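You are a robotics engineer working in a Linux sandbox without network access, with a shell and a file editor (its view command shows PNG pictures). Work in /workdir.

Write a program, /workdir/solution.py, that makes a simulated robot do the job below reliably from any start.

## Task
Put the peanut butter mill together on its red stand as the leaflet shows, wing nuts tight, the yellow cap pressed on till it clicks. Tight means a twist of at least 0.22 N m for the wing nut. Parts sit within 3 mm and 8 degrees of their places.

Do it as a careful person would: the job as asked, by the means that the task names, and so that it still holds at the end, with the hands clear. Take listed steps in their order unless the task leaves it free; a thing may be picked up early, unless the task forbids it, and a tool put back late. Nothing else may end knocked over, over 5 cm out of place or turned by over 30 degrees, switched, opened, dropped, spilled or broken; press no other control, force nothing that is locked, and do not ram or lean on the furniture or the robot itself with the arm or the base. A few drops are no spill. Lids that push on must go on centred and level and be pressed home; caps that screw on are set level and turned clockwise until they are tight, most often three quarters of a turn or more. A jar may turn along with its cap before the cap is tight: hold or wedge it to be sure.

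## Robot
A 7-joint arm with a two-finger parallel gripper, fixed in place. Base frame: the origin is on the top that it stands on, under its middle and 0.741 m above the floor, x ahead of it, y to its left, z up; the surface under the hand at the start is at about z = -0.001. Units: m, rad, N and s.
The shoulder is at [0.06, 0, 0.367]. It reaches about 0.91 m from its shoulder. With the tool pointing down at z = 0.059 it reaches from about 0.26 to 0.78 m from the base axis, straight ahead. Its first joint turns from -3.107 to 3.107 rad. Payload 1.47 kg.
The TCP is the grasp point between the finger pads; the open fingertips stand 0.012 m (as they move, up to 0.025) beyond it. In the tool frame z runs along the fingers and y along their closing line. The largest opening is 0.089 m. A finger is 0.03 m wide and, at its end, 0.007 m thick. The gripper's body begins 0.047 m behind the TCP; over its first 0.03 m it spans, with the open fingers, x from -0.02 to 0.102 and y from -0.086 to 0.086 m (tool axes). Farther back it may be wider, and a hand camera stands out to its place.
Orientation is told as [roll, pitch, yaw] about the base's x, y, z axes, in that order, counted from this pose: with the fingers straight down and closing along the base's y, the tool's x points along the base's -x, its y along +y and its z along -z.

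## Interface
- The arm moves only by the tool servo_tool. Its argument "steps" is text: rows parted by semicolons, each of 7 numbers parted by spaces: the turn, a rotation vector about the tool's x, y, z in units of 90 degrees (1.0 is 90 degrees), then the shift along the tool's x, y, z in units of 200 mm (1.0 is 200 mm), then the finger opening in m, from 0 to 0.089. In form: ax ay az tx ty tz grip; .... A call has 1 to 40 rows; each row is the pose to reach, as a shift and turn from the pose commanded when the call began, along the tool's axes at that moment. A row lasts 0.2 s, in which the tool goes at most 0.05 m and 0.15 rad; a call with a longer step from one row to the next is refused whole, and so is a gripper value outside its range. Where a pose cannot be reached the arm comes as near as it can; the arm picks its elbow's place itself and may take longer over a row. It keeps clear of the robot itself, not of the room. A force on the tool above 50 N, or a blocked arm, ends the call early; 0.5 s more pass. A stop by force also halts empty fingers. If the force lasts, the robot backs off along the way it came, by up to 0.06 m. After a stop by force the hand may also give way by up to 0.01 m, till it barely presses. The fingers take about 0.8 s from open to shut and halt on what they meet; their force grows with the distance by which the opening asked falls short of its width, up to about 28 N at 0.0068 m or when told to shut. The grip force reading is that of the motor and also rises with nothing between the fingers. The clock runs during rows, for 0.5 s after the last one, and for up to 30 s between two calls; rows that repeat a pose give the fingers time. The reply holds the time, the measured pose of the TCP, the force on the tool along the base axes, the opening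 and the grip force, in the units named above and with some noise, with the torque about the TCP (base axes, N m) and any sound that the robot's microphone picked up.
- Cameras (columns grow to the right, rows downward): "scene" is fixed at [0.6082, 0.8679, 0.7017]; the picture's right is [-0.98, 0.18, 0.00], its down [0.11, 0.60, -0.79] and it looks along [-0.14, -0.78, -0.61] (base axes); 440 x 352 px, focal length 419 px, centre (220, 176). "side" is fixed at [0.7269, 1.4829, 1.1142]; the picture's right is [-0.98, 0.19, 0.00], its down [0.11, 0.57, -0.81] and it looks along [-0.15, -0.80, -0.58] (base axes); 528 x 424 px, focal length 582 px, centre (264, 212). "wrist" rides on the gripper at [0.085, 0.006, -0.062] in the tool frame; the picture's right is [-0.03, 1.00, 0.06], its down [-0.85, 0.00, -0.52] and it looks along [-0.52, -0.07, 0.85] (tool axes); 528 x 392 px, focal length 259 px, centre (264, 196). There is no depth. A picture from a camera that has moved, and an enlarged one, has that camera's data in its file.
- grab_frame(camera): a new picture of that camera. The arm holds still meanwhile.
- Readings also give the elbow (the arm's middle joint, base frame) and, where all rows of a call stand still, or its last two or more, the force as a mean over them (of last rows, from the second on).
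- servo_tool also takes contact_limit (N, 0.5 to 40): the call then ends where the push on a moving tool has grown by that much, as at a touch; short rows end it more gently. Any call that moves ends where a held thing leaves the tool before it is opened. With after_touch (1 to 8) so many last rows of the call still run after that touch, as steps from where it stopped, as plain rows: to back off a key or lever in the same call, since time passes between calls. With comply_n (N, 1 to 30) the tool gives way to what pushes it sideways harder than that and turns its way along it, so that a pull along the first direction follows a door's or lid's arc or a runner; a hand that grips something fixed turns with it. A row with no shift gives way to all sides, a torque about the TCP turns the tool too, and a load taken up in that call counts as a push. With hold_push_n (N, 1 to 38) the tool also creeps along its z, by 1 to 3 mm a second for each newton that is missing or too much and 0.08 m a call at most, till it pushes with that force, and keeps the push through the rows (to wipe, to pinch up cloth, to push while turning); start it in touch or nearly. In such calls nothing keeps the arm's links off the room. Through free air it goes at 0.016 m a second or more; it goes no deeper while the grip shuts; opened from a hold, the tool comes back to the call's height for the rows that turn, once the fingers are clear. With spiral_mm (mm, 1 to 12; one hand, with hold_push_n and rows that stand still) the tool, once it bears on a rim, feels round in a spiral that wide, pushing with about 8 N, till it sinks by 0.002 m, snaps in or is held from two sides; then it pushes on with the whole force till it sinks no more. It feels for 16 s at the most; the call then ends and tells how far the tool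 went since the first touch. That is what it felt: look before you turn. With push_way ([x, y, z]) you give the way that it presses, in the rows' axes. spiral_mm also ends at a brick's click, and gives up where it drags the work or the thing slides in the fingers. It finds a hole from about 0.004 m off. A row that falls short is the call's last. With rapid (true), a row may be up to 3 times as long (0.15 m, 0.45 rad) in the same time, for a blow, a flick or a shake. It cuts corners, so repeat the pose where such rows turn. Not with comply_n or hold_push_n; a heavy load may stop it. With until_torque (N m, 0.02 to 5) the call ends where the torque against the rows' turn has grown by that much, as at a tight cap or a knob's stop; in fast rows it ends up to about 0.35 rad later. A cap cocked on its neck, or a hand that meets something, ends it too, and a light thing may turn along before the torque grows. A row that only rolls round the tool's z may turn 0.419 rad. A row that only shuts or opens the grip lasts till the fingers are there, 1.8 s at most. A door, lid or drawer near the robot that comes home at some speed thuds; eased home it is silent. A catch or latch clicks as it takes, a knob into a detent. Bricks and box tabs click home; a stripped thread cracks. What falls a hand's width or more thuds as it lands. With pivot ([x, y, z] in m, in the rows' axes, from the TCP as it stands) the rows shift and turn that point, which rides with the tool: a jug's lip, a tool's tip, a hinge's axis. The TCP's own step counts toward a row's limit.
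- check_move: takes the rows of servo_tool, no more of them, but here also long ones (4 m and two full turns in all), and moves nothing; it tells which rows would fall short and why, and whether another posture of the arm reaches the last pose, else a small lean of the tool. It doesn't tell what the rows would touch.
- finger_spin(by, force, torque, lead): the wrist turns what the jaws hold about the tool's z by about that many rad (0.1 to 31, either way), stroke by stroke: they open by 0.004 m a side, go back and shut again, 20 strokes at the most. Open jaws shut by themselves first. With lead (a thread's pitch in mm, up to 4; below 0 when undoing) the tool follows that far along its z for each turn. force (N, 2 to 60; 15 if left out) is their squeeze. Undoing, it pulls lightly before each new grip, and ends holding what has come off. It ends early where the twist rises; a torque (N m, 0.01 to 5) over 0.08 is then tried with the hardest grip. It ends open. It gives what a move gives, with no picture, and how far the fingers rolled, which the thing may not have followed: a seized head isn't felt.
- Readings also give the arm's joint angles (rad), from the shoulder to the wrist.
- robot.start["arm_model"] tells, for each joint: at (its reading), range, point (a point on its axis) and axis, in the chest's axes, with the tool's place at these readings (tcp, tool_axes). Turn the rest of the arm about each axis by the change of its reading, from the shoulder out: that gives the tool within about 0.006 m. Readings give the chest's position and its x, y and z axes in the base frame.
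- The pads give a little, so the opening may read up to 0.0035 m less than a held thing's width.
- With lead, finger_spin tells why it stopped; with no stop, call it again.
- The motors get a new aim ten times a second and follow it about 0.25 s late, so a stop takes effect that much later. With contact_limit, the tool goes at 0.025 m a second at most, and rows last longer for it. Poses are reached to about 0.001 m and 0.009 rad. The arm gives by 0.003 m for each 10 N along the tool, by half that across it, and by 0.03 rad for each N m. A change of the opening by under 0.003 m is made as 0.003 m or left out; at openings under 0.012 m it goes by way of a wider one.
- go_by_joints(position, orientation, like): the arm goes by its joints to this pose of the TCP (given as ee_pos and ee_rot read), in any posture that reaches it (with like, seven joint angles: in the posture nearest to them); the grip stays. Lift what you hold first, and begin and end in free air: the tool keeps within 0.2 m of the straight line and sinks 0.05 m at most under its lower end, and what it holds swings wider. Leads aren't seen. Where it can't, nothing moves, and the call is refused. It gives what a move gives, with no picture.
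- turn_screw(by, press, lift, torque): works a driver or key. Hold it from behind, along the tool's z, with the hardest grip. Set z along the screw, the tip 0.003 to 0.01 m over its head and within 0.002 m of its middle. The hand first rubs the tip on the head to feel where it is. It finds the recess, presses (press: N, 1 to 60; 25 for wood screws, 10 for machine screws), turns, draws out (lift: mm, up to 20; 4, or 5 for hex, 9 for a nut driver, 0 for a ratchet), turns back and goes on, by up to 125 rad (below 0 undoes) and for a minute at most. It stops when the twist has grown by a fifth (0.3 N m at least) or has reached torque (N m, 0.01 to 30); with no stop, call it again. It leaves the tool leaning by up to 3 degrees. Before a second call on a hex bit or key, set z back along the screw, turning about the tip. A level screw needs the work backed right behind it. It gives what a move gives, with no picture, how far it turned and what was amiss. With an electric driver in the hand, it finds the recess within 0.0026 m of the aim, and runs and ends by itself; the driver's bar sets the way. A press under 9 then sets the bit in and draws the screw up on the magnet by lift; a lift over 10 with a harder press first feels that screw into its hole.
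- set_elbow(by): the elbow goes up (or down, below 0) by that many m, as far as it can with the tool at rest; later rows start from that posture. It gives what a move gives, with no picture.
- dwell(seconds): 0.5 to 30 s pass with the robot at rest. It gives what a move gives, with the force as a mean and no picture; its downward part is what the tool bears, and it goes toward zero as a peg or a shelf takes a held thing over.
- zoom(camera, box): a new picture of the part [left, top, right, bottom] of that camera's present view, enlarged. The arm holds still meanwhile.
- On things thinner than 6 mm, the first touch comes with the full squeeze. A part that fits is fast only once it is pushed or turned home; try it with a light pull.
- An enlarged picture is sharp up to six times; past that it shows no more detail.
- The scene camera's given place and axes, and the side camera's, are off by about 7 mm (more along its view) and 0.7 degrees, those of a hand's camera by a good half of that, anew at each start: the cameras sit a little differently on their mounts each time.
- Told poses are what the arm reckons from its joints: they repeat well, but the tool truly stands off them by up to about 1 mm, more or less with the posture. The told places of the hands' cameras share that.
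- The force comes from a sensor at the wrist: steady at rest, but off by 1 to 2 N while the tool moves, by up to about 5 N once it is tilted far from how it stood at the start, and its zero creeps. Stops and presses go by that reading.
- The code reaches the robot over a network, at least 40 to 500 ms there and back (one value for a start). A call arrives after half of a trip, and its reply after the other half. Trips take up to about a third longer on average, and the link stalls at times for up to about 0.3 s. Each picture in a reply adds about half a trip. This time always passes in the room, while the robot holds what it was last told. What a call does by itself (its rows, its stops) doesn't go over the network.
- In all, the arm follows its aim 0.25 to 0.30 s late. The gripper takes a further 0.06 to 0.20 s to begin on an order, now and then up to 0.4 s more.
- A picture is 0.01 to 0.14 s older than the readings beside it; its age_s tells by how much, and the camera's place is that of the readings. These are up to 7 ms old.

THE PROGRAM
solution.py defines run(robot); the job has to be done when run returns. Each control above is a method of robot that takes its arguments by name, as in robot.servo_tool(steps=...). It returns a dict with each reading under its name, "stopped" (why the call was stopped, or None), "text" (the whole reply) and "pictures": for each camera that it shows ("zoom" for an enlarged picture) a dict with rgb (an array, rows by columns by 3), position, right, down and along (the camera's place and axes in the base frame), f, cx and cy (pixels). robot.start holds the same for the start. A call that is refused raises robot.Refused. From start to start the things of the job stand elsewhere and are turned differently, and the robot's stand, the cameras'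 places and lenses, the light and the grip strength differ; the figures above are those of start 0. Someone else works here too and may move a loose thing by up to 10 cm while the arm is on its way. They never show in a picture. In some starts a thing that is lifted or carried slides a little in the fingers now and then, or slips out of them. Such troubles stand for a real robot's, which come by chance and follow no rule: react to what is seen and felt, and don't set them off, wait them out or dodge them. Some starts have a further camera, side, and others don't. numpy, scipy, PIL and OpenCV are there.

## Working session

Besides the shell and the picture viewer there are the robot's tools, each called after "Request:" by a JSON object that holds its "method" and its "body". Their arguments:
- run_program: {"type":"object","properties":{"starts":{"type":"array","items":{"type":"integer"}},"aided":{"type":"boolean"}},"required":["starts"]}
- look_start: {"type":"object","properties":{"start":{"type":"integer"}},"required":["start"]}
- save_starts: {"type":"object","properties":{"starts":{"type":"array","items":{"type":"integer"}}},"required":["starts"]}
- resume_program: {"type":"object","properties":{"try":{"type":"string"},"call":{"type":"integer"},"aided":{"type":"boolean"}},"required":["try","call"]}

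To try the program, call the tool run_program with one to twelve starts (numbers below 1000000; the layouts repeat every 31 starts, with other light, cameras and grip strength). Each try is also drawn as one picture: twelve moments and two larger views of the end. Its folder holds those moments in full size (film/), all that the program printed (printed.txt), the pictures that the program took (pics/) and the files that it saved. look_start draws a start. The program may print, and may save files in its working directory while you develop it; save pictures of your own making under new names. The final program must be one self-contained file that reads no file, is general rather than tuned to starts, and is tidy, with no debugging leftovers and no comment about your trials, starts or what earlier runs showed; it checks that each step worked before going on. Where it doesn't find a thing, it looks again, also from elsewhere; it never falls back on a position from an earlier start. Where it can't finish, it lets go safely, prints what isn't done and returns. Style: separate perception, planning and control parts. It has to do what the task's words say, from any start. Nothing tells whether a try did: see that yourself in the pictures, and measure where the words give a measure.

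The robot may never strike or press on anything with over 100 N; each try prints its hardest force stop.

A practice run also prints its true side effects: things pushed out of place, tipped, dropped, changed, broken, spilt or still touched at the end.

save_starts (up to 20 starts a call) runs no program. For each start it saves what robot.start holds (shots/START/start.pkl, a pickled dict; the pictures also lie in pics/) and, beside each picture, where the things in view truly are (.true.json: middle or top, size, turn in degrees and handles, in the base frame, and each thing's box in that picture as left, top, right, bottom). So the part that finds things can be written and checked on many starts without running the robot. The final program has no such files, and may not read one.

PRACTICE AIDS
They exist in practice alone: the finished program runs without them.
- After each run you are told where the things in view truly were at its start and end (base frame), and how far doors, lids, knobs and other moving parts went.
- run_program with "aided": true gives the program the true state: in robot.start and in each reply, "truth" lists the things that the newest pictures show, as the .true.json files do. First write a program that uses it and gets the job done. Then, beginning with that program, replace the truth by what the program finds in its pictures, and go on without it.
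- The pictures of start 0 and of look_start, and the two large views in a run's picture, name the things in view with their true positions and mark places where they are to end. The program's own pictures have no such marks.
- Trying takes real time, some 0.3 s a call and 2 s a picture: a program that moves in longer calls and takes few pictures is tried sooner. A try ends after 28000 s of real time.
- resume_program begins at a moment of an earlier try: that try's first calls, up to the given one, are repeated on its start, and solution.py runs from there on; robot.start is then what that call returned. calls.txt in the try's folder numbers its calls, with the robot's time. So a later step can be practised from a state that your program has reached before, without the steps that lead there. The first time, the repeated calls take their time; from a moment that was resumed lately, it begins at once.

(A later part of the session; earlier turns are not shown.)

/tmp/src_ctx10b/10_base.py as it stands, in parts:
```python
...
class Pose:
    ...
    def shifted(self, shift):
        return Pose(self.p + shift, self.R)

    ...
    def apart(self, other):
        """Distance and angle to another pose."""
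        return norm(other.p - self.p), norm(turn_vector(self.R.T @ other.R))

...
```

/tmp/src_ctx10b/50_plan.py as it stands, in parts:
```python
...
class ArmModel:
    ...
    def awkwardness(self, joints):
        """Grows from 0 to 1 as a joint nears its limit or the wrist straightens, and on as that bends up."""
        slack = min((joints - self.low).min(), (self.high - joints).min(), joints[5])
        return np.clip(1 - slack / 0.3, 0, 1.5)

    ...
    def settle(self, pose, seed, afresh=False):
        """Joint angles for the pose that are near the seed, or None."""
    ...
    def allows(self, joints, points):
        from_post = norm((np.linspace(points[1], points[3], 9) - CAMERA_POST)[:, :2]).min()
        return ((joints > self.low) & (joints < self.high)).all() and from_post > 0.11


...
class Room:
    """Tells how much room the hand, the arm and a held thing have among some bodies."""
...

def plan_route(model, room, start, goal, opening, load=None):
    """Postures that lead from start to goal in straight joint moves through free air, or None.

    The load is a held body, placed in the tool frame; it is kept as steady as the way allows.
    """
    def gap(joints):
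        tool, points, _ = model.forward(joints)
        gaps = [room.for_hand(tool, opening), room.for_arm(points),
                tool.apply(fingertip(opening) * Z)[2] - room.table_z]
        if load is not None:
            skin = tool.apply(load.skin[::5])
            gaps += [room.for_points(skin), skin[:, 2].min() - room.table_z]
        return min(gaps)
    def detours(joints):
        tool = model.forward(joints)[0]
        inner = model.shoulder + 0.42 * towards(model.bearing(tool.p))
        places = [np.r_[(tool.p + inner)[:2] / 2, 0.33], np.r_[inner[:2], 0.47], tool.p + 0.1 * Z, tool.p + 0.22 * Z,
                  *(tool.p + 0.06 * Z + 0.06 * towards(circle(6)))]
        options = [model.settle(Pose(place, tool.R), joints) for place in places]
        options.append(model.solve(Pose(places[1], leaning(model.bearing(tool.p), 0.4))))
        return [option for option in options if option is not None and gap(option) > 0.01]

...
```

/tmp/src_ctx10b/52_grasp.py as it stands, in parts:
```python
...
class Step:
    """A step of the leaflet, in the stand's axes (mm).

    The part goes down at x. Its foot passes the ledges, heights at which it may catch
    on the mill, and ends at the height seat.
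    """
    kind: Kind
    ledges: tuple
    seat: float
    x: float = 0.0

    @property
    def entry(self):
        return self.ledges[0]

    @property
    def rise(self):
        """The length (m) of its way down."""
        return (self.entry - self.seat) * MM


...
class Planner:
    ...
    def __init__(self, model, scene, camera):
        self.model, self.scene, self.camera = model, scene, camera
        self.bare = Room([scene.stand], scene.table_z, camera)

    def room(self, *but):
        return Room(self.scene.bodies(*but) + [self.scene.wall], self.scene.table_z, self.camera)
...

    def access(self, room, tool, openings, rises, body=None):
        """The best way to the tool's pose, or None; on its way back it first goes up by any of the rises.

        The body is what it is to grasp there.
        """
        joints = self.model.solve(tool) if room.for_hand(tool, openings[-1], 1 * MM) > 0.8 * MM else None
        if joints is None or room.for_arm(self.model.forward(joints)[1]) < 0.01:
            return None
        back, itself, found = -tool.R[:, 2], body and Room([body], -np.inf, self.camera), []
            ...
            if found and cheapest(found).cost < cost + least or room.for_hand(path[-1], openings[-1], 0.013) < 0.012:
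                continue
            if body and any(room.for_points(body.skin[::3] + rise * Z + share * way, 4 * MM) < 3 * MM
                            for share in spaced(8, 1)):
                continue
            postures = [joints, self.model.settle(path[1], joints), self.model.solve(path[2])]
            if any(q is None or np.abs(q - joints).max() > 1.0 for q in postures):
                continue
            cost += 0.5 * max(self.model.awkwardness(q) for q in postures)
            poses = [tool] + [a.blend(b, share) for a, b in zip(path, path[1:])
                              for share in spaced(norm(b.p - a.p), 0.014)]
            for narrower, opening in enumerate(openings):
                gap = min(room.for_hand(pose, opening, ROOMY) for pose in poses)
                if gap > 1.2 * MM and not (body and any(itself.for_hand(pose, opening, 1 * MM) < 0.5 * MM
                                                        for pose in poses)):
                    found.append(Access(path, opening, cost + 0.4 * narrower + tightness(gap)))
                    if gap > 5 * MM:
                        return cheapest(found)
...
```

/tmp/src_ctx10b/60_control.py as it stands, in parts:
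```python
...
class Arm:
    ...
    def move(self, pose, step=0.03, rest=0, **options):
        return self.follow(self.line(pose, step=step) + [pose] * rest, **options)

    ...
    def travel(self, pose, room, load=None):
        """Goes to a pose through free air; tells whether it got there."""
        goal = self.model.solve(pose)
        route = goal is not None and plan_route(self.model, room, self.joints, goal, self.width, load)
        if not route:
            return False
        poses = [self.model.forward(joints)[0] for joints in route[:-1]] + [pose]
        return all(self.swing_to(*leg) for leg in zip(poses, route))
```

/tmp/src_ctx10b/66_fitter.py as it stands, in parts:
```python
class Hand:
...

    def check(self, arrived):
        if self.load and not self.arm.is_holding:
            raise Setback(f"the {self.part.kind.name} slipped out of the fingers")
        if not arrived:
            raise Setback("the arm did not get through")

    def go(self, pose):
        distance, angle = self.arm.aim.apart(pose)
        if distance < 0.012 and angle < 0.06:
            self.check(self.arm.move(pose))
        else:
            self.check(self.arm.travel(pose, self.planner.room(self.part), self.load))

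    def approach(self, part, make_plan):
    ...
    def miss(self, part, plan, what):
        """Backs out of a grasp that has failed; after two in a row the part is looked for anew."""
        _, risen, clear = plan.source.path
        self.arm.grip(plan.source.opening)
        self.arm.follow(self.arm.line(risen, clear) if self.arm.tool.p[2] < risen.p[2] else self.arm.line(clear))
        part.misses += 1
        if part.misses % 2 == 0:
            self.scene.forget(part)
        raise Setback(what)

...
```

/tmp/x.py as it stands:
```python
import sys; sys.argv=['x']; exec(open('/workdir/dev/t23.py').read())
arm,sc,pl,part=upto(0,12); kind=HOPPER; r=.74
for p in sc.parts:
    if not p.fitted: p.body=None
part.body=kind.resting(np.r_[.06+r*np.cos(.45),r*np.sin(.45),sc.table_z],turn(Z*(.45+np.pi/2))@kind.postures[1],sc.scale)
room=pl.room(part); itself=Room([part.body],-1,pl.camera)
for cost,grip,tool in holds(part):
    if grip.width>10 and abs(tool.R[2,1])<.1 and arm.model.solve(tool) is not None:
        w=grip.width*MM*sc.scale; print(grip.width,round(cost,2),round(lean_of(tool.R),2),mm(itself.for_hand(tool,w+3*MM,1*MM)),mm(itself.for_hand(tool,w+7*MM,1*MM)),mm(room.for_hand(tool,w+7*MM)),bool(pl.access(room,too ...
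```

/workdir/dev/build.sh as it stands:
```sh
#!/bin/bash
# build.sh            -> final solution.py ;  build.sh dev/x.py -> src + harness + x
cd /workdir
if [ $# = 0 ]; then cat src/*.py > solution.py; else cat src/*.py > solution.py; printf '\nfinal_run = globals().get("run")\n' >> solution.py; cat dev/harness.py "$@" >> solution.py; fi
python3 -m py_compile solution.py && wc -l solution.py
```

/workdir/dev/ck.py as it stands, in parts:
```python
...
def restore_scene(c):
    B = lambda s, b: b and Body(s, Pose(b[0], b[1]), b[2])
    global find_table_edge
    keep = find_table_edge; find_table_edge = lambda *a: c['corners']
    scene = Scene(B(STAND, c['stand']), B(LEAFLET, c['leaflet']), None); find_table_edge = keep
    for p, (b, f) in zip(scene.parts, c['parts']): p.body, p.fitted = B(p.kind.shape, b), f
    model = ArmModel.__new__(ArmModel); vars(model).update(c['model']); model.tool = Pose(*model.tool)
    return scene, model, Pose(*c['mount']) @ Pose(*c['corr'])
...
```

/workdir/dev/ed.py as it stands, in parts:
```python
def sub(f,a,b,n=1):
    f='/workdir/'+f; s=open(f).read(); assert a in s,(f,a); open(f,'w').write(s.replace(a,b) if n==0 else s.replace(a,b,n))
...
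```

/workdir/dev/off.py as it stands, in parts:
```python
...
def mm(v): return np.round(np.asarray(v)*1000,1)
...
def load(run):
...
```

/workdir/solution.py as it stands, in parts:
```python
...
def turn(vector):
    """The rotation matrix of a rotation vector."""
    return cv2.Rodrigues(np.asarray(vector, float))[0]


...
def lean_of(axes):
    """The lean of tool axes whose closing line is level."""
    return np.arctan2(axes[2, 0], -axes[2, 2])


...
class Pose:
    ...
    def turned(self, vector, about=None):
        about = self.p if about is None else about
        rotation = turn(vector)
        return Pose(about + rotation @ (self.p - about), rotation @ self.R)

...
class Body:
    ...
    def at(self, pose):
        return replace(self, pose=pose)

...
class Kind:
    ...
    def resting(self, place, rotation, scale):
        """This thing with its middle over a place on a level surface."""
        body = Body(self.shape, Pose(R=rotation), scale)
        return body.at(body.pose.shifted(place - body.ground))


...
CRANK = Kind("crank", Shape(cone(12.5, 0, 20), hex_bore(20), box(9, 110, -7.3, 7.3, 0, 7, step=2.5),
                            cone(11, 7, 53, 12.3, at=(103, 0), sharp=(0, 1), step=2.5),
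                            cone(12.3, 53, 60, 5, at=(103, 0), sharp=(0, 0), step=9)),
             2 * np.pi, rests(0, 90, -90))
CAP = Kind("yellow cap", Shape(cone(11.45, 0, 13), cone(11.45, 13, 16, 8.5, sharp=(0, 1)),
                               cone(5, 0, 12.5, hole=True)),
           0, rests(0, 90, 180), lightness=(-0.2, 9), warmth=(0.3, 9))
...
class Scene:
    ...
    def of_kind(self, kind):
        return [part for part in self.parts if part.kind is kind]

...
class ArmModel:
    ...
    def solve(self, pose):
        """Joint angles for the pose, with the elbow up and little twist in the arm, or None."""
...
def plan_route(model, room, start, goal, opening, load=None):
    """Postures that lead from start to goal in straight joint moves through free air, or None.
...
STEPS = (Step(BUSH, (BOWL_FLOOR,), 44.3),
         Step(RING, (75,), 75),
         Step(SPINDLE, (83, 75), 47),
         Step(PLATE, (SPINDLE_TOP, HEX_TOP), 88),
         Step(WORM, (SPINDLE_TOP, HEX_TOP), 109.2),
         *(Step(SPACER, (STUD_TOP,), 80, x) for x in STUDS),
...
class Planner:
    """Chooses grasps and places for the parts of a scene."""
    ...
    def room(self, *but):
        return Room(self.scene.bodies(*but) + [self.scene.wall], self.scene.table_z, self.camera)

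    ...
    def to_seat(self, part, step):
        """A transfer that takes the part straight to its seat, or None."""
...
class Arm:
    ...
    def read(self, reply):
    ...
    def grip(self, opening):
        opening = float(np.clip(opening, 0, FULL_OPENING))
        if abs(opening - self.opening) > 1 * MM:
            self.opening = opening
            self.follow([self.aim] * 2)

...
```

```bash
cd /workdir && dev/build.sh && md5sum solution.py && head -20 runs/045_start316/out.txt | cut -c1-220; cat > dev/t51.py <<'E'
exec(open('/workdir/dev/off.py').read()); exec(open('/workdir/dev/ck.py').read())
f=open('runs/045_start316/rec.pkl','rb'); st=pickle.load(f)[2]; q0=np.array(st['joint angles']); print(q0, st['grip_width'], st['ee_pos'])
seed=int(sys.argv[1]); rng=np.random.default_rng(seed)
for trial in range(12):
    c=pickle.load(open('runs/044_start316/ck_14.pkl','rb')); scene,model,mount=restore_scene(c)
    part=scene.of_kind(CAP)[0]
    part.body=CAP.resting(np.array([.302,-.037,scene.table_z])+np.r_[rng.normal(0,.0015,2),0],turn(Z*rng.uniform(0,6.3)),scene.scale)
    cr=scene.of_kind(CRANK)[0]; cr.body=cr.body.at(cr.body.pose.turned(Z*rng.normal(0,.02)))
    pl=Planner(model,scene,mount); t0=time.time(); t=pl.to_seat(part,STEPS[14])
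    if not t: print('none'); continue
    q1=model.solve(t.source.path[-1]); t1=time.time()
    r=plan_route(model,pl.room(None),q0,q1,t.source.opening)
    print([np.round(mm(p.p)).astype(int).tolist() for p in t.source.path[::2]],'lean %.2f yaw %.0f cost %.2f open %.1f'%(lean_of(t.source.path[0].R),np.degrees(t.source.path[0].yaw),t.cost,t.source.opening*1e3),'route',r and len(r),'%.1f %.1f'%(t1-t0,time.time()-t1), flush=True)
E
nproc; for s in 1 2 3 4; do python dev/t51.py $s > /tmp/t51_$s.txt 2>&1 & done; wait; cat /tmp/t51_?.txt
```

```text
2455 solution.py
8896e288a679a537909db9dd73be1a25  solution.py
scale 0.9927203820587713 stand [444.8   5.9  -6.7] -139.2504563276235
===== 14 yellow cap call 558
  [559] dwell t847 {'seconds': 0.5} [417.2 -19.1 302.1] F [0.4 0.2 0.6] M [-0.03  0.09  0.01] w 38.4 0.1 
  [560] go_by t853  [300.4 -29.8 232.8] F [0.4 0.  0.3] M [0.   0.08 0.  ] w 38.4 0.0 
  [561] go_by t854  [300.5 -29.8 131.9] F [0.1 0.3 0. ] M [-0.05  0.05 -0.01] w 38.4 0.1 
  [562] zoom 
refit True [ 0.1 -0.3  0. ] [ 0.  0. -0.] [0.93 1.  ] d[-0.4  0.1 -0.2] yaw -89.0 tilt 0
take [l0.20 y-64 c1.0 > l0.20 y-5 c0.0 =1.6] w22.9
  [563] servo t856  [303.7 -41.   58.7] F [0.3 0.3 0.5] M [-0.03  0.08 -0.02] w 38.4 0.0 
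  [564] servo t858 {'contact_limit': 5} [305.  -45.4  24.2] F [0.  0.2 0.2] M [-0.02  0.04  0.  ] w 38.4 0.0 
  [565] servo t860  [304.8 -45.4  24.1] F [0.1 0.2 0.1] M [-0.01  0.05  0.  ] w 22.4 28.6 
  [566] servo t862  [300.3 -29.9 132.5] F [0.4 0.2 0. ] M [-0.03  0.08  0.  ] w 22.4 27.9 
  [567] go_by t864  [300.8 -29.4 233.3] F [0.2 0.1 0.2] M [0.   0.04 0.  ] w 22.4 28.0 
  [568] go_by t866  [453.4   5.4 305.8] F [0.1 0.3 0.2] M [-0.05  0.04 -0.01] w 22.4 27.9 
  [569] servo t867  [452.5   5.2 246.3] F [-0.1 -0.2  0.3] M [0.03 0.02 0.  ] w 22.4 27.5 
  [570] zoom 
inhand True [-0.5 -0.5  0. ] [-0.  0. -0.] [0.79 0.84] d[-0.5 -0.1 -0.4] yaw -19.0 tilt 0
  [571] zoom 
host [-1.   1.8  0. ] [0.75 0.18]
  [572] servo t869  [452.5   3.4 234.8] F [0.2 0.2 0.5] M [-0.01  0.08  0.  ] w 22.4 27.3 
2
[-0.05 -0.35 -0.01  2.46 -0.01  1.03 -0.78] 0.0384 [0.4172, -0.0191, 0.3021]
[[302, -39, 26], [290, -127, 53]] lean 0.67 yaw 82 cost 2.04 open 38.7 route 2 6.2 0.8
[[305, -44, 24], [302, -29, 133]] lean 0.20 yaw -76 cost 1.62 open 38.7 route 2 3.6 0.9
[[305, -45, 24], [300, -29, 133]] lean 0.20 yaw -73 cost 1.55 open 38.7 route 2 3.6 1.4
[[301, -37, 22], [297, 13, 62]] lean 0.00 yaw 139 cost 1.86 open 38.7 route 2 5.9 0.7
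[[302, -37, 22], [290, 11, 62]] lean 0.00 yaw 148 cost 1.92 open 38.7 route 3 4.8 0.4
[[302, -37, 22], [293, 12, 62]] lean 0.00 yaw 145 cost 1.83 open 38.7 route 2 5.6 0.7
[[298, -40, 22], [285, 8, 62]] lean 0.00 yaw 150 cost 1.84 open 38.7 route 3 6.1 0.5
[[302, -37, 22], [292, 12, 62]] lean 0.00 yaw 147 cost 2.01 open 38.7 route 3 4.8 0.5
[[304, -42, 24], [299, -27, 133]] lean 0.20 yaw -74 cost 1.56 open 38.7 route 2 3.0 0.9
[[301, -40, 22], [295, 10, 62]] lean 0.00 yaw 143 cost 1.96 open 38.7 route 2 5.5 0.6
[[300, -38, 22], [284, 9, 62]] lean 0.00 yaw 154 cost 1.90 open 38.7 route 3 5.6 0.5
[[304, -45, 24], [300, -30, 133]] lean 0.20 yaw -73 cost 1.57 open 38.7 route 2 3.9 1.4
[-0.05 -0.35 -0.01  2.46 -0.01  1.03 -0.78] 0.0384 [0.4172, -0.0191, 0.3021]
[[302, -41, 26], [292, -129, 53]] lean 0.67 yaw 84 cost 2.05 open 38.7 route 2 5.8 0.8
[[305, -35, 22], [298, 14, 62]] lean 0.00 yaw 143 cost 1.89 open 38.7 route 2 5.3 0.6
[[302, -38, 22], [296, 12, 62]] lean 0.00 yaw 143 cost 2.00 open 38.7 route 2 5.0 0.7
[[304, -46, 24], [299, -31, 133]] lean 0.20 yaw -72 cost 1.56 open 38.7 route 2 4.3 1.3
[[302, -42, 26], [289, -129, 53]] lean 0.67 yaw 81 cost 2.04 open 38.7 route 2 5.1 0.8
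[[303, -37, 22], [297, 13, 62]] lean 0.00 yaw 142 cost 1.93 open 38.7 route 2 5.8 0.6
[[300, -39, 26], [284, -126, 53]] lean 0.67 yaw 80 cost 1.33 open 38.7 route 2 4.3 0.8
[[299, -39, 22], [288, 10, 62]] lean 0.00 yaw 148 cost 1.84 open 38.7 route 3 4.7 0.5
[[304, -36, 22], [297, 14, 62]] lean 0.00 yaw 143 cost 1.93 open 38.7 route 2 5.6 0.6
[[302, -36, 22], [292, 13, 62]] lean 0.00 yaw 146 cost 1.89 open 38.7 route 3 5.9 0.4
[[304, -42, 24], [300, -27, 133]] lean 0.20 yaw -76 cost 1.66 open 38.7 route 2 3.2 1.0
[[301, -36, 22], [294, 14, 62]] lean 0.00 yaw 144 cost 1.82 open 38.7 route 2 6.6 0.1
[-0.05 -0.35 -0.01  2.46 -0.01  1.03 -0.78] 0.0384 [0.4172, -0.0191, 0.3021]
[[308, -49, 24], [303, -34, 133]] lean 0.20 yaw -71 cost 2.02 open 38.7 route None 5.4 1.4
[[301, -37, 22], [294, 12, 62]] lean 0.00 yaw 143 cost 1.93 open 38.7 route 2 5.2 0.8
[[301, -32, 22], [295, 18, 62]] lean 0.00 yaw 141 cost 1.82 open 38.7 route 2 6.8 0.2
[[302, -38, 22], [292, 11, 62]] lean 0.00 yaw 146 cost 1.95 open 38.7 route 3 5.6 0.6
[[303, -37, 22], [293, 12, 62]] lean 0.00 yaw 146 cost 1.96 open 38.7 route 2 5.4 0.6
[[305, -43, 24], [300, -28, 133]] lean 0.20 yaw -72 cost 1.55 open 38.7 route 2 3.0 1.1
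[[302, -36, 22], [297, 14, 62]] lean 0.00 yaw 140 cost 1.95 open 38.7 route 2 5.4 0.6
[[304, -44, 24], [300, -28, 133]] lean 0.20 yaw -75 cost 1.67 open 38.7 route 2 3.5 1.2
[[304, -44, 24], [300, -28, 133]] lean 0.20 yaw -75 cost 1.56 open 38.7 route 2 2.8 1.2
[[302, -45, 26], [288, -132, 53]] lean 0.67 yaw 81 cost 2.04 open 38.7 route 2 5.3 0.7
[[300, -37, 22], [294, 13, 62]] lean 0.00 yaw 141 cost 1.87 open 38.7 route 2 5.4 0.7
[[300, -37, 22], [266, -74, 62]] lean 0.00 yaw -43 cost 1.79 open 38.7 route None 4.8 1.0
[-0.05 -0.35 -0.01  2.46 -0.01  1.03 -0.78] 0.0384 [0.4172, -0.0191, 0.3021]
[[301, -37, 22], [295, 12, 62]] lean 0.00 yaw 142 cost 1.83 open 38.7 route 2 5.3 0.6
[[300, -37, 22], [296, 13, 62]] lean 0.00 yaw 139 cost 1.85 open 38.7 route 2 6.2 0.7
[[301, -45, 24], [298, -29, 133]] lean 0.20 yaw -79 cost 1.70 open 38.7 route 2 4.9 0.6
[[302, -36, 22], [280, -56, 92]] lean 0.00 yaw -50 cost 1.48 open 38.7 route 3 3.1 1.2
[[299, -35, 22], [296, 14, 62]] lean 0.00 yaw 139 cost 1.89 open 38.7 route 2 5.6 0.6
[[301, -38, 22], [288, 10, 62]] lean 0.00 yaw 150 cost 1.87 open 38.7 route 3 6.0 0.5
[[308, -47, 24], [265, -72, 64]] lean 0.20 yaw -59 cost 1.87 open 38.7 route None 5.1 1.6
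[[303, -44, 26], [293, -132, 53]] lean 0.67 yaw 83 cost 2.05 open 38.7 route 2 5.1 0.8
[[300, -36, 22], [294, 14, 62]] lean 0.00 yaw 142 cost 1.82 open 38.7 route 2 5.1 0.2
[[303, -42, 26], [290, -130, 53]] lean 0.67 yaw 82 cost 2.04 open 38.7 route 2 5.0 0.7
[[303, -36, 22], [294, 13, 62]] lean 0.00 yaw 146 cost 1.97 open 38.7 route 2 5.5 0.6
[[301, -38, 22], [297, 12, 62]] lean 0.00 yaw 139 cost 1.96 open 38.7 route 2 5.5 0.4
```

```bash
cd /workdir && grep -n "random\|default_rng" src/*.py; sed -n 1,110p src/10_base.py; cat dev/ed.py dev/off.py
```

```text
"""Assembles the peanut butter mill on its red stand.

Parts of this file, in order: geometry, the shapes of the things, perception,
planning, control, and the job itself.
"""
import itertools
import re
from dataclasses import dataclass, field, replace
from functools import cached_property, lru_cache, partial

import cv2
import numpy as np
from scipy.ndimage import distance_transform_edt
from scipy.optimize import least_squares
from scipy.sparse.csgraph import dijkstra
from scipy.spatial import cKDTree
from scipy.spatial.transform import Rotation

MM = 0.001
X, Y, Z = np.eye(3)
TOOL_DOWN = np.diag([-1.0, 1.0, -1.0])


# =============================================================================
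# Geometry
# =============================================================================

def turn(vector):
    """The rotation matrix of a rotation vector."""
    return cv2.Rodrigues(np.asarray(vector, float))[0]


def turn_vector(matrix):
    return Rotation.from_matrix(matrix).as_rotvec()


def norm(vector):
    return np.sqrt(np.einsum("...i,...i", vector, vector))


def unit(vector):
    return vector / np.maximum(norm(vector), 1e-12)[..., None]


def wrap(angle, period=2 * np.pi):
    return (angle + period / 2) % period - period / 2


def heading(vector):
    return np.arctan2(vector[1], vector[0])


def towards(angle):
    """The level unit vector(s) with that heading."""
    return np.stack([np.cos(angle), np.sin(angle), np.zeros_like(angle)], -1)


def between(a, b):
    """The shortest rotation that takes the unit vector a to b."""
    axis = np.cross(a, b)
    return turn(unit(axis) * np.arctan2(norm(axis), a @ b))


def leaning(yaw, lean=0.0):
    """Tool axes with a level closing line and the camera's side towards yaw.

    The fingers point down, and by the lean towards the camera's side.
    """
    return turn(Z * (yaw + np.pi)) @ turn(Y * lean) @ TOOL_DOWN


def lean_of(axes):
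    """The lean of tool axes whose closing line is level."""
    return np.arctan2(axes[2, 0], -axes[2, 2])


def circle(count, period=2 * np.pi):
    return np.arange(count) * period / count


@dataclass(frozen=True, eq=False)
class Pose:
    p: np.ndarray = field(default_factory=lambda: np.zeros(3))
    R: np.ndarray = field(default_factory=lambda: np.eye(3))

    def __matmul__(self, other):
        return Pose(self.p + self.R @ other.p, self.R @ other.R)

    def inverse(self):
        return Pose(-self.R.T @ self.p, self.R.T)

    def apply(self, points):
        return points @ self.R.T + self.p

    def local(self, points):
        return (points - self.p) @ self.R

    def shifted(self, shift):
        return Pose(self.p + shift, self.R)

    def turned(self, vector, about=None):
        about = self.p if about is None else about
        rotation = turn(vector)
        return Pose(about + rotation @ (self.p - about), rotation @ self.R)

    def blend(self, other, share):
        return Pose(self.p + share * (other.p - self.p),
                    self.R @ turn(share * turn_vector(self.R.T @ other.R)))

    def apart(self, other):
def sub(f,a,b,n=1):
    f='/workdir/'+f; s=open(f).read(); assert a in s,(f,a); open(f,'w').write(s.replace(a,b) if n==0 else s.replace(a,b,n))
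def between_(f,a,b,new):
    """replace from marker a up to (not including) marker b (None = end)"""
    f='/workdir/'+f; s=open(f).read(); i=s.index(a); j=len(s) if b is None else s.index(b,i+1); open(f,'w').write(s[:i]+new+s[j:])
import glob,pickle,sys,time,os
for _f in sorted(glob.glob('/workdir/src/*.py')): exec(compile(open(_f).read(),_f,'exec'))
sys.path.insert(0,'/workdir/dev'); from mont import mont
np.set_printoptions(precision=2,suppress=True,linewidth=220)
def mm(v): return np.round(np.asarray(v)*1000,1)
def rundir(r): return r if os.path.isdir(str(r)) else glob.glob('/workdir/runs/%03d_*'%int(r))[0]
def load(run):
    out=[]
    with open(rundir(run)+'/rec.pkl','rb') as f:
        while True:
            try: n,kw,r=pickle.load(f)
            except EOFError: break
            if isinstance(r,dict):
                for p in r['pictures'].values(): p['rgb']=cv2.imdecode(p['rgb'],1)
            out.append((n,kw,r))
    return out
class Replay:
    class Refused(Exception): pass
    def __init__(s,rec): s.rec=rec; s.start=rec[0][2]; s.n=0
    def __getattr__(s,name):
        def call(**kw):
            s.n+=1; n,k,r=s.rec[s.n]
            assert n==name,(s.n,n,name)
            if isinstance(r,str): raise s.Refused(r)
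            return r
        return call
def draw(bodies,v,zoom=2,crop=True,others=(),size=500,pad=10):
    im=cv2.resize(v.rgb[...,::-1],None,fx=zoom,fy=zoom,interpolation=cv2.INTER_CUBIC); allp=[]
    for b in bodies:
        l=outline(b,v,[o for o in [*bodies,*others] if o is not b]); Q=(l.pixels+.5)*zoom-.5; allp.append((v.project(b.skin)+.5)*zoom)
        for p in Q: cv2.circle(im,tuple(int(x) for x in np.round(p*16)),12,(0,255,0),-1,cv2.LINE_AA,4)
    if crop:
        Q=np.vstack(allp); c=(Q.min(0)+Q.max(0))/2; h=min(2000,(Q.max(0)-Q.min(0)).max()/2+pad)
        im=cv2.resize(cv2.getRectSubPix(im,(int(2*h),int(2*h)),tuple(map(float,np.clip(c,0,np.array(im.shape[1::-1])-1)))),(size,size))
    return im
```

```bash
cd /workdir && diff -r src /tmp/src_ctx10b && echo same && python - <<'E'
exec(open('dev/ed.py').read())
sub('src/50_plan.py','''def plan_route(model, room, start, goal, opening, load=None):
    """Postures that lead from start to goal in straight joint moves through free air, or None.

    The load is a held body, placed in the tool frame; it is kept as steady as the way allows.
    """''','''def plan_route(model, room, start, goal, opening, load, strays):
    """Postures that lead from start to goal in straight joint moves through free air, or None.

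    The load is a held body, placed in the tool frame; it is kept as steady as the way allows.
    Besides the usual detours, so many stray ones are drawn at random near either end.
    """''')
sub('src/50_plan.py','''        options = [model.settle(Pose(place, tool.R), joints) for place in places]
''','''        poses = [Pose(place, tool.R) for place in places]
        poses += [tool.shifted(np.random.normal(0.04 * Z, 0.05)).turned(Z * np.random.normal(0, 0.4))
                  for _ in range(strays)]
        options = [model.settle(pose, joints) for pose in poses]
''')
sub('src/60_control.py','''        goal = self.model.solve(pose)
        route = goal is not None and plan_route(self.model, room, self.joints, goal, self.width, load)
        if not route:
''','''        goal = self.model.solve(pose)
        plan = partial(plan_route, self.model, room, self.joints, goal, self.width, load)
        route = goal is not None and (plan(strays=0) or plan(strays=30))
        if not route:
''')
sub('src/52_grasp.py','''        self.bare = Room([scene.stand], scene.table_z, camera)
''','''        self.bare = Room([scene.stand], scene.table_z, camera)
        self.unreached = []
''')
sub('src/52_grasp.py','''    def access(self, room, tool, openings, rises, body=None):''','''    def mistrust(self, tool):
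        """A cost for each time that the arm has failed to get to about this pose."""
        return sum(max(np.divide(tool.apart(pose), (0.02, 0.3))) < 1 for pose in self.unreached)

    def access(self, room, tool, openings, rises, body=None):''')
sub('src/52_grasp.py','''            cost += 0.5 * max(self.model.awkwardness(q) for q in postures)
''','''            cost += 0.5 * max(self.model.awkwardness(q) for q in postures) + self.mistrust(path[-1])
''')
sub('src/66_fitter.py','''            self.check(self.arm.move(pose))
        else:
            self.check(self.arm.travel(pose, self.planner.room(self.part), self.load))
''','''            arrived = self.arm.move(pose)
        else:
            arrived = self.arm.travel(pose, self.planner.room(self.part), self.load)
        if not (arrived or self.has_lost_load):
            self.planner.unreached.append(pose)
        self.check(arrived)
''')
sub('src/66_fitter.py','''    def check(self, arrived):
        if self.load and not self.arm.is_holding:
''','''    @property
    def has_lost_load(self):
        return self.load and not self.arm.is_holding

    def check(self, arrived):
        if self.has_lost_load:
''')
E
sed -i 's/r=plan_route(model,pl.room(None),q0,q1,t.source.opening)/r=plan_route(model,pl.room(None),q0,q1,t.source.opening,None,0)\n    if r: continue\n    rs=[]\n    for _ in range(4):\n        t2=time.time(); r=plan_route(model,pl.room(None),q0,q1,t.source.opening,None,30); rs.append((r and len(r),round(time.time()-t2,1)))\n    print(rs); pl.unreached.append(t.source.path[-1]); u=pl.to_seat(part,STEPS[14]); print("next",mm(u.source.path[-1].p),u.cost)/' dev/t51.py
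for s in 3 4; do python dev/t51.py $s > /tmp/t51_$s.txt 2>&1 & done; wait; cat /tmp/t51_[34].txt
```

```text
same
[-0.05 -0.35 -0.01  2.46 -0.01  1.03 -0.78] 0.0384 [0.4172, -0.0191, 0.3021]
[(2, 3.2), (2, 1.6), (3, 1.9), (2, 1.3)]
next [ 287.9 -131.3   52.8] 1.3309308261385921
[[308, -49, 24], [303, -34, 133]] lean 0.20 yaw -71 cost 2.02 open 38.7 route 2 2.2 10.5
[(3, 2.8), (3, 1.0), (3, 1.3), (3, 1.3)]
next [298.2 -29.8 132.7] 1.5543722701434008
[[300, -37, 22], [266, -74, 62]] lean 0.00 yaw -43 cost 1.79 open 38.7 route 3 1.9 8.4
[-0.05 -0.35 -0.01  2.46 -0.01  1.03 -0.78] 0.0384 [0.4172, -0.0191, 0.3021]
[(4, 3.5), (None, 3.9), (None, 3.0), (None, 2.8)]
next [290.8   8.4  61.9] 2.4034146046159495
[[308, -47, 24], [265, -72, 64]] lean 0.20 yaw -59 cost 1.87 open 38.7 route None 2.3 16.6
```

```bash
cd /workdir && grep -c unreached src/52_grasp.py src/66_fitter.py && python - <<'E'
exec(open('dev/ed.py').read())
sub('src/52_grasp.py','self.unreached','self.failed_poses',0)
sub('src/66_fitter.py','planner.unreached','planner.failed_poses',0)
sub('src/52_grasp.py','''    def mistrust(self, tool):
        """A cost for each time that the arm has failed to get to about this pose."""
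        return sum(max(np.divide(tool.apart(pose), (0.02, 0.3))) < 1 for pose in self.failed_poses)
''','''    def mistrust(self, path):
        """A cost for each time that the hand has failed to get to about one of these poses, or to grasp there."""
        return sum(max(np.divide(pose.apart(failed), (0.02, 0.3))) < 1 for pose in path for failed in self.failed_poses)
''')
sub('src/52_grasp.py','self.mistrust(path[-1])','self.mistrust(path)')
sub('src/66_fitter.py','''after two in a row the part is looked for anew."""''','''after two in a row the part is looked for and taken anew."""''')
sub('src/66_fitter.py','''        if part.misses % 2 == 0:
''','''        if part.misses % 2 == 0:
            self.planner.failed_poses.append(grasp)
''')
sub('src/66_fitter.py','''        _, risen, clear = plan.source.path
        self.arm.grip(plan.source.opening)''','''        grasp, risen, clear = plan.source.path
        self.arm.grip(plan.source.opening)''')
E
sed -i 's/pl.unreached/pl.failed_poses/' dev/t51.py; awk 'length>120' src/*.py; diff -r /tmp/src_ctx10b src; dev/build.sh; md5sum solution.py; rm -rf /tmp/src_ctx11; cp -r src /tmp/src_ctx11; python dev/t51.py 3
```

```text
src/52_grasp.py:2
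src/66_fitter.py:1
diff -r /tmp/src_ctx10b/50_plan.py src/50_plan.py
173c173
< def plan_route(model, room, start, goal, opening, load=None):
---
> def plan_route(model, room, start, goal, opening, load, strays):
176a177
>     Besides the usual detours, so many stray ones are drawn at random near either end.
192c193,196
<         options = [model.settle(Pose(place, tool.R), joints) for place in places]
---
>         poses = [Pose(place, tool.R) for place in places]
>         poses += [tool.shifted(np.random.normal(0.04 * Z, 0.05)).turned(Z * np.random.normal(0, 0.4))
>                   for _ in range(strays)]
>         options = [model.settle(pose, joints) for pose in poses]
diff -r /tmp/src_ctx10b/52_grasp.py src/52_grasp.py
189a190
>         self.failed_poses = []
198a200,203
>     def mistrust(self, path):
>         """A cost for each time that the hand has failed to get to about one of these poses, or to grasp there."""
>         return sum(max(np.divide(pose.apart(failed), (0.02, 0.3))) < 1 for pose in path for failed in self.failed_poses)
> 
224c229
<             cost += 0.5 * max(self.model.awkwardness(q) for q in postures)
---
>             cost += 0.5 * max(self.model.awkwardness(q) for q in postures) + self.mistrust(path)
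diff -r /tmp/src_ctx10b/60_control.py src/60_control.py
107c107,108
<         route = goal is not None and plan_route(self.model, room, self.joints, goal, self.width, load)
---
>         plan = partial(plan_route, self.model, room, self.joints, goal, self.width, load)
>         route = goal is not None and (plan(strays=0) or plan(strays=30))
diff -r /tmp/src_ctx10b/66_fitter.py src/66_fitter.py
12a13,16
>     @property
>     def has_lost_load(self):
>         return self.load and not self.arm.is_holding
> 
14c18
<         if self.load and not self.arm.is_holding:
---
>         if self.has_lost_load:
22c26
<             self.check(self.arm.move(pose))
---
>             arrived = self.arm.move(pose)
24c28,31
<             self.check(self.arm.travel(pose, self.planner.room(self.part), self.load))
---
>             arrived = self.arm.travel(pose, self.planner.room(self.part), self.load)
>         if not (arrived or self.has_lost_load):
>             self.planner.failed_poses.append(pose)
>         self.check(arrived)
45,46c52,53
<         """Backs out of a grasp that has failed; after two in a row the part is looked for anew."""
<         _, risen, clear = plan.source.path
---
>         """Backs out of a grasp that has failed; after two in a row the part is looked for and taken anew."""
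>         grasp, risen, clear = plan.source.path
50a58
>             self.planner.failed_poses.append(grasp)
2473 solution.py
6f262c680b315b15f544caf7c3d06f59  solution.py
[-0.05 -0.35 -0.01  2.46 -0.01  1.03 -0.78] 0.0384 [0.4172, -0.0191, 0.3021]
[(3, 0.8), (2, 1.3), (2, 1.7), (3, 1.6)]
next [ 287.9 -131.3   52.8] 1.3309308261385921
[[308, -49, 24], [303, -34, 133]] lean 0.20 yaw -71 cost 2.02 open 38.7 route 3 2.1 7.6
[(4, 1.0), (3, 1.3), (3, 1.8), (4, 1.4)]
next [298.2 -29.8 132.7] 1.5543722701434008
[[300, -37, 22], [266, -74, 62]] lean 0.00 yaw -43 cost 1.79 open 38.7 route 4 1.8 7.7
```

Request:
{"method": "run_program", "body": {"starts": [409,415,416,429,430,431]}}

```text
start 409: the program ran to its end; ended at 1135 s after 524 calls; force stops 0; side effects: none; picture: runs/046_start409/film.png
truly, at the start (base frame, m): brass bush middle [0.504, -0.074, 0.008], turned -170.0 degrees; white thrust ring middle [0.413, 0.101, -0.003], turned 59.0 degrees; mill spindle middle [0.639, 0.166, 0.077], turned 77.0 degrees; toothed grinding plate middle [0.689, 0.341, 0.003], turned 122.0 degrees; feed worm middle [0.595, -0.054, 0.025], turned -38.0 degrees; red upper plate middle [0.276, -0.138, 0.005], turned -159.0 degrees; black spacer middle [0.249, -0.003, 0.002], turned 159.0 degrees; blue spring middle [0.247, 0.12, 0.001], turned 108.0 degrees; black spacer middle [0.48, 0.165, 0.002], turned -100.0 degrees; blue spring middle [0.353, 0.204, 0.001], turned -45.0 degrees; steel hopper middle [0.821, 0.216, 0.022], turned 81.0 degrees; mill crank middle [0.434, -0.196, 0.023], turned -63.0 degrees; wing nut middle [0.337, 0.119, 0.001], turned 165.0 degrees; wing nut middle [0.529, 0.198, 0.001], turned -51.0 degrees; yellow end cap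 middle [0.302, -0.037, 0.001], turned -89.0 degrees; spindle block middle [0.639, 0.166, 0.013], turned -119.0 degrees
truly, at the end (base frame, m): brass bush middle [0.445, 0.006, 0.052], turned -144.0 degrees; white thrust ring middle [0.446, 0.006, 0.071], turned 39.0 degrees; mill spindle middle [0.445, 0.006, 0.119], turned 100.0 degrees; toothed grinding plate middle [0.446, 0.006, 0.091], turned 160.0 degrees; feed worm middle [0.445, 0.006, 0.134], turned -20.0 degrees; red upper plate middle [0.445, 0.006, 0.103], turned 41.0 degrees; black spacer middle [0.499, 0.053, 0.082], turned 35.0 degrees; blue spring middle [0.499, 0.053, 0.108], turned 73.0 degrees; black spacer middle [0.39, -0.04, 0.082], turned -59.0 degrees; blue spring middle [0.39, -0.04, 0.108], turned 90.0 degrees; steel hopper middle [0.445, 0.006, 0.135], turned 21.0 degrees; mill crank middle [0.404, -0.028, 0.194], turned -140.0 degrees; wing nut middle [0.499, 0.053, 0.127], turned 119.0 degrees; wing nut middle [0.39, -0.041, 0.127], turned -62.0 degrees; yellow end cap middle [0.445, 0.006, 0.197], turned 116.0 degrees
Setback: the white ring is not between the fingers.
Setback: the white ring is not where it was.
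The mill is put together.

start 415: the program ran to its end; ended at 1193 s after 581 calls; force stops 0; side effects: none; picture: runs/046_start415/film.png
truly, at the start (base frame, m): brass bush middle [0.278, 0.063, 0.013], turned 130.0 degrees; white thrust ring middle [0.586, 0.007, 0.002], turned -41.0 degrees; mill spindle middle [0.575, 0.197, 0.078], turned 70.0 degrees; toothed grinding plate middle [0.481, 0.134, 0.008], turned 44.0 degrees; feed worm middle [0.618, 0.044, 0.029], turned 53.0 degrees; red upper plate middle [0.273, -0.16, 0.01], turned -142.0 degrees; black spacer middle [0.308, -0.002, 0.007], turned 119.0 degrees; blue spring middle [0.508, 0.295, 0.006], turned -37.0 degrees; black spacer middle [0.516, -0.115, 0.007], turned 22.0 degrees; blue spring middle [0.771, 0.154, 0.006], turned 46.0 degrees; steel hopper middle [0.752, -0.027, 0.026], turned -108.0 degrees; mill crank middle [0.187, -0.011, 0.026], turned -22.0 degrees; wing nut middle [0.271, -0.355, 0.006], turned 27.0 degrees; wing nut middle [0.332, -0.293, 0.006], turned -82.0 degrees; yellow end cap middle [0.138, -0.169, 0.006], turned 98.0 degrees; spindle block middle [0.575, 0.197, 0.018], turned -118.0 degrees
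truly, at the end (base frame, m): brass bush middle [0.402, -0.031, 0.054], turned 55.0 degrees; white thrust ring middle [0.402, -0.03, 0.072], turned -120.0 degrees; mill spindle middle [0.402, -0.03, 0.117], turned 42.0 degrees; toothed grinding plate middle [0.403, -0.03, 0.09], turned 41.0 degrees; feed worm middle [0.402, -0.031, 0.131], turned 42.0 degrees; red upper plate middle [0.402, -0.031, 0.102], turned -139.0 degrees; blue spring middle [0.352, -0.075, 0.106], turned -71.0 degrees; black spacer middle [0.453, 0.013, 0.082], turned -146.0 degrees; blue spring middle [0.454, 0.014, 0.106], turned 91.0 degrees; steel hopper middle [0.403, -0.031, 0.132], turned -74.0 degrees; mill crank middle [0.365, -0.063, 0.188], turned -138.0 degrees; wing nut middle [0.453, 0.014, 0.124], turned -160.0 degrees; wing nut middle [0.352, -0.075, 0.124], turned 30.0 degrees; yellow end cap middle [0.402, -0.03, 0.19], turned 154.0 degrees; leaflet middle [0.566, -0.291, 0.136], turned -135.0 degrees
Setback: the hopper slipped out of the fingers.
Setback: the hopper does not go down to its seat.
The mill is put together.

start 416: the program ran to its end; ended at 951 s after 495 calls; force stops 0; side effects: none; picture: runs/046_start416/film.png
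truly, at the start (base frame, m): brass bush middle [0.44, 0.456, 0.014], turned 126.0 degrees; white thrust ring middle [0.504, 0.39, 0.003], turned -4.0 degrees; mill spindle middle [0.313, 0.255, 0.08], turned 118.0 degrees; toothed grinding plate middle [0.429, 0.146, 0.009], turned -142.0 degrees; feed worm middle [0.412, 0.253, 0.03], turned 18.0 degrees; red upper plate middle [0.74, 0.311, 0.011], turned 2.0 degrees; black spacer middle [0.679, 0.051, 0.008], turned 90.0 degrees; blue spring middle [0.699, 0.168, 0.007], turned -81.0 degrees; black spacer middle [0.569, 0.19, 0.008], turned 59.0 degrees; blue spring middle [0.495, 0.14, 0.007], turned 149.0 degrees; steel hopper middle [0.295, 0.384, 0.027], turned -172.0 degrees; mill crank middle [0.615, 0.382, 0.028], turned -70.0 degrees; wing nut middle [0.413, 0.024, 0.007], turned -157.0 degrees; wing nut middle [0.494, 0.451, 0.007], turned 178.0 degrees; yellow end cap middle [0.185, 0.196, 0.007], turned -134.0 degrees
truly, at the end (base frame, m): brass bush middle [0.532, 0.273, 0.056], turned 114.0 degrees; white thrust ring middle [0.531, 0.273, 0.075], turned -31.0 degrees; mill spindle middle [0.532, 0.273, 0.12], turned 123.0 degrees; toothed grinding plate middle [0.532, 0.273, 0.093], turned -57.0 degrees; feed worm middle [0.533, 0.273, 0.135], turned 3.0 degrees; red upper plate middle [0.533, 0.273, 0.105], turned 2.0 degrees; black spacer middle [0.464, 0.27, 0.085], turned 107.0 degrees; blue spring middle [0.601, 0.276, 0.109], turned -64.0 degrees; black spacer middle [0.601, 0.276, 0.085], turned 122.0 degrees; steel hopper middle [0.532, 0.273, 0.135], turned -168.0 degrees; mill crank middle [0.583, 0.275, 0.192], turned 2.0 degrees; wing nut middle [0.463, 0.27, 0.128], turned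 -33.0 degrees; wing nut middle [0.601, 0.275, 0.128], turned -148.0 degrees; yellow end cap middle [0.533, 0.273, 0.195], turned -117.0 degrees; spindle block middle [0.313, 0.255, 0.019], turned -22.0 degrees
Setback: the arm did not get through.
The mill is put together.

start 429: the program ran to its end; ended at 1102 s after 538 calls; force stops 0; side effects: none; picture: runs/046_start429/film.png
truly, at the start (base frame, m): brass bush middle [0.676, 0.154, 0.015], turned 115.0 degrees; white thrust ring middle [0.625, 0.152, 0.004], turned -98.0 degrees; mill spindle middle [0.69, 0.385, 0.083], turned -113.0 degrees; toothed grinding plate middle [0.614, 0.523, 0.01], turned 128.0 degrees; feed worm middle [0.397, 0.418, 0.032], turned -78.0 degrees; red upper plate middle [0.377, -0.035, 0.012], turned 63.0 degrees; black spacer middle [0.451, 0.274, 0.009], turned 20.0 degrees; blue spring middle [0.643, 0.318, 0.008], turned 134.0 degrees; black spacer middle [0.305, 0.169, 0.009], turned 18.0 degrees; blue spring middle [0.286, 0.128, 0.008], turned -40.0 degrees; steel hopper middle [0.548, 0.058, 0.029], turned 95.0 degrees; mill crank middle [0.391, 0.217, 0.029], turned 59.0 degrees; wing nut middle [0.273, 0.346, 0.008], turned -52.0 degrees; wing nut middle [0.493, 0.35, 0.008], turned 112.0 degrees; yellow end cap middle [0.377, 0.297, 0.008], turned 131.0 degrees
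truly, at the end (base frame, m): brass bush middle [0.483, 0.185, 0.058], turned 130.0 degrees; white thrust ring middle [0.483, 0.185, 0.077], turned -99.0 degrees; mill spindle middle [0.483, 0.185, 0.124], turned -134.0 degrees; toothed grinding plate middle [0.483, 0.185, 0.096], turned 106.0 degrees; feed worm middle [0.483, 0.186, 0.138], turned -134.0 degrees; red upper plate middle [0.483, 0.186, 0.108], turned -134.0 degrees; black spacer middle [0.434, 0.135, 0.087], turned 172.0 degrees; black spacer middle [0.533, 0.236, 0.087], turned -146.0 degrees; steel hopper middle [0.483, 0.185, 0.139], turned 170.0 degrees; mill crank middle [0.447, 0.148, 0.197], turned -134.0 degrees; wing nut middle [0.434, 0.135, 0.131], turned 8.0 degrees; wing nut middle [0.533, 0.236, 0.131], turned -155.0 degrees; yellow end cap middle [0.483, 0.185, 0.2], turned 147.0 degrees
Setback: the upper plate is not between the fingers.
Setback: the upper plate is not where it was.
The mill is put together.

start 430: the program ran to its end; ended at 1036 s after 488 calls; force stops 0; side effects: none; picture: runs/046_start430/film.png
truly, at the start (base frame, m): brass bush middle [0.332, 0.142, 0.014], turned -140.0 degrees; white thrust ring middle [0.447, 0.322, 0.003], turned 41.0 degrees; mill spindle middle [0.652, 0.265, 0.078], turned 129.0 degrees; toothed grinding plate middle [0.86, 0.175, 0.009], turned -3.0 degrees; feed worm middle [0.565, 0.183, 0.03], turned 132.0 degrees; red upper plate middle [0.225, -0.043, 0.011], turned -135.0 degrees; black spacer middle [0.59, 0.384, 0.008], turned -32.0 degrees; blue spring middle [0.52, 0.234, 0.007], turned -96.0 degrees; black spacer middle [0.436, 0.283, 0.008], turned -85.0 degrees; blue spring middle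 [0.246, 0.222, 0.007], turned 35.0 degrees; steel hopper middle [0.596, -0.071, 0.027], turned -66.0 degrees; mill crank middle [0.396, -0.174, 0.027], turned 6.0 degrees; wing nut middle [0.295, 0.075, 0.007], turned 105.0 degrees; wing nut middle [0.678, -0.015, 0.007], turned 166.0 degrees; yellow end cap middle [0.304, 0.197, 0.007], turned 178.0 degrees
truly, at the end (base frame, m): brass bush middle [0.476, 0.045, 0.055], turned -159.0 degrees; white thrust ring middle [0.475, 0.045, 0.073], turned -40.0 degrees; mill spindle middle [0.475, 0.045, 0.117], turned 100.0 degrees; toothed grinding plate middle [0.476, 0.046, 0.091], turned 40.0 degrees; feed worm middle [0.476, 0.046, 0.131], turned 100.0 degrees; red upper plate middle [0.475, 0.046, 0.102], turned 40.0 degrees; black spacer middle [0.526, 0.089, 0.082], turned 5.0 degrees; blue spring middle [0.527, 0.088, 0.106], turned -116.0 degrees; black spacer middle [0.423, 0.003, 0.082], turned 47.0 degrees; steel hopper middle [0.475, 0.046, 0.131], turned -101.0 degrees; mill crank middle [0.438, 0.014, 0.187], turned -140.0 degrees; wing nut middle [0.526, 0.088, 0.124], turned -59.0 degrees; wing nut middle [0.424, 0.002, 0.124], turned 144.0 degrees; yellow end cap middle [0.475, 0.045, 0.19], turned 143.0 degrees
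Setback: the black spacer is not where it was.
The mill is put together.

start 431: the program ran to its end; ended at 1186 s after 552 calls; force stops 0; side effects: none; picture: runs/046_start431/film.png
truly, at the start (base frame, m): brass bush middle [0.387, 0.446, 0.014], turned -26.0 degrees; white thrust ring middle [0.413, -0.003, 0.003], turned -126.0 degrees; mill spindle middle [0.544, 0.408, 0.079], turned -67.0 degrees; toothed grinding plate middle [0.727, 0.385, 0.009], turned 138.0 degrees; feed worm middle [0.541, 0.142, 0.03], turned -90.0 degrees; red upper plate middle [0.34, -0.03, 0.011], turned -48.0 degrees; black spacer middle [0.488, 0.2, 0.007], turned -138.0 degrees; blue spring middle [0.253, 0.119, 0.007], turned 143.0 degrees; black spacer middle [0.179, 0.064, 0.007], turned 166.0 degrees; blue spring middle [0.313, 0.195, 0.007], turned -160.0 degrees; steel hopper middle [0.635, 0.258, 0.027], turned 161.0 degrees; mill crank middle [0.211, -0.177, 0.027], turned -23.0 degrees; wing nut middle [0.603, 0.105, 0.007], turned 32.0 degrees; wing nut middle [0.512, 0.052, 0.007], turned -8.0 degrees; yellow end cap middle [0.619, 0.415, 0.007], turned 61.0 degrees
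truly, at the end (base frame, m): brass bush middle [0.407, 0.128, 0.055], turned -69.0 degrees; mill spindle middle [0.407, 0.128, 0.118], turned -70.0 degrees; toothed grinding plate middle [0.407, 0.128, 0.091], turned -130.0 degrees; feed worm middle [0.407, 0.128, 0.132], turned -70.0 degrees; red upper plate middle [0.407, 0.128, 0.103], turned -131.0 degrees; black spacer middle [0.363, 0.078, 0.083], turned -90.0 degrees; black spacer middle [0.452, 0.179, 0.083], turned 115.0 degrees; blue spring middle [0.452, 0.179, 0.107], turned 88.0 degrees; steel hopper middle [0.406, 0.128, 0.132], turned 110.0 degrees; mill crank middle [0.375, 0.09, 0.188], turned -130.0 degrees; wing nut middle [0.451, 0.179, 0.125], turned -46.0 degrees; wing nut middle [0.363, 0.077, 0.125], turned 180.0 degrees; yellow end cap middle [0.407, 0.128, 0.191], turned 51.0 degrees
Setback: the hopper slipped out of the fingers.
The mill is put together.
```

```bash
cd /workdir && cat dev/ends.py; python dev/ends.py 046; ls -la /tmp/ends_046.png
```

```text
import sys,glob,cv2,numpy as np
run=sys.argv[1]
tiles=[]
for d in sorted(glob.glob(f'runs/{run}_start*')):
    f=sorted(glob.glob(d+'/film/11_*'))[0]
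    im=cv2.imread(f)
    im=cv2.resize(im,(660,528),interpolation=cv2.INTER_CUBIC)
    cv2.putText(im,d.split('_')[-1],(5,20),0,0.7,(0,255,255),2)
    tiles.append(im)
while len(tiles)%3: tiles.append(np.zeros_like(tiles[0]))
cv2.imwrite(f'/tmp/ends_{run}.png',np.vstack([np.hstack(tiles[i:i+3]) for i in range(0,len(tiles),3)]))
-rw-r--r-- 1 agent agent 2697206 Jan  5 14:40 /tmp/ends_046.png
```

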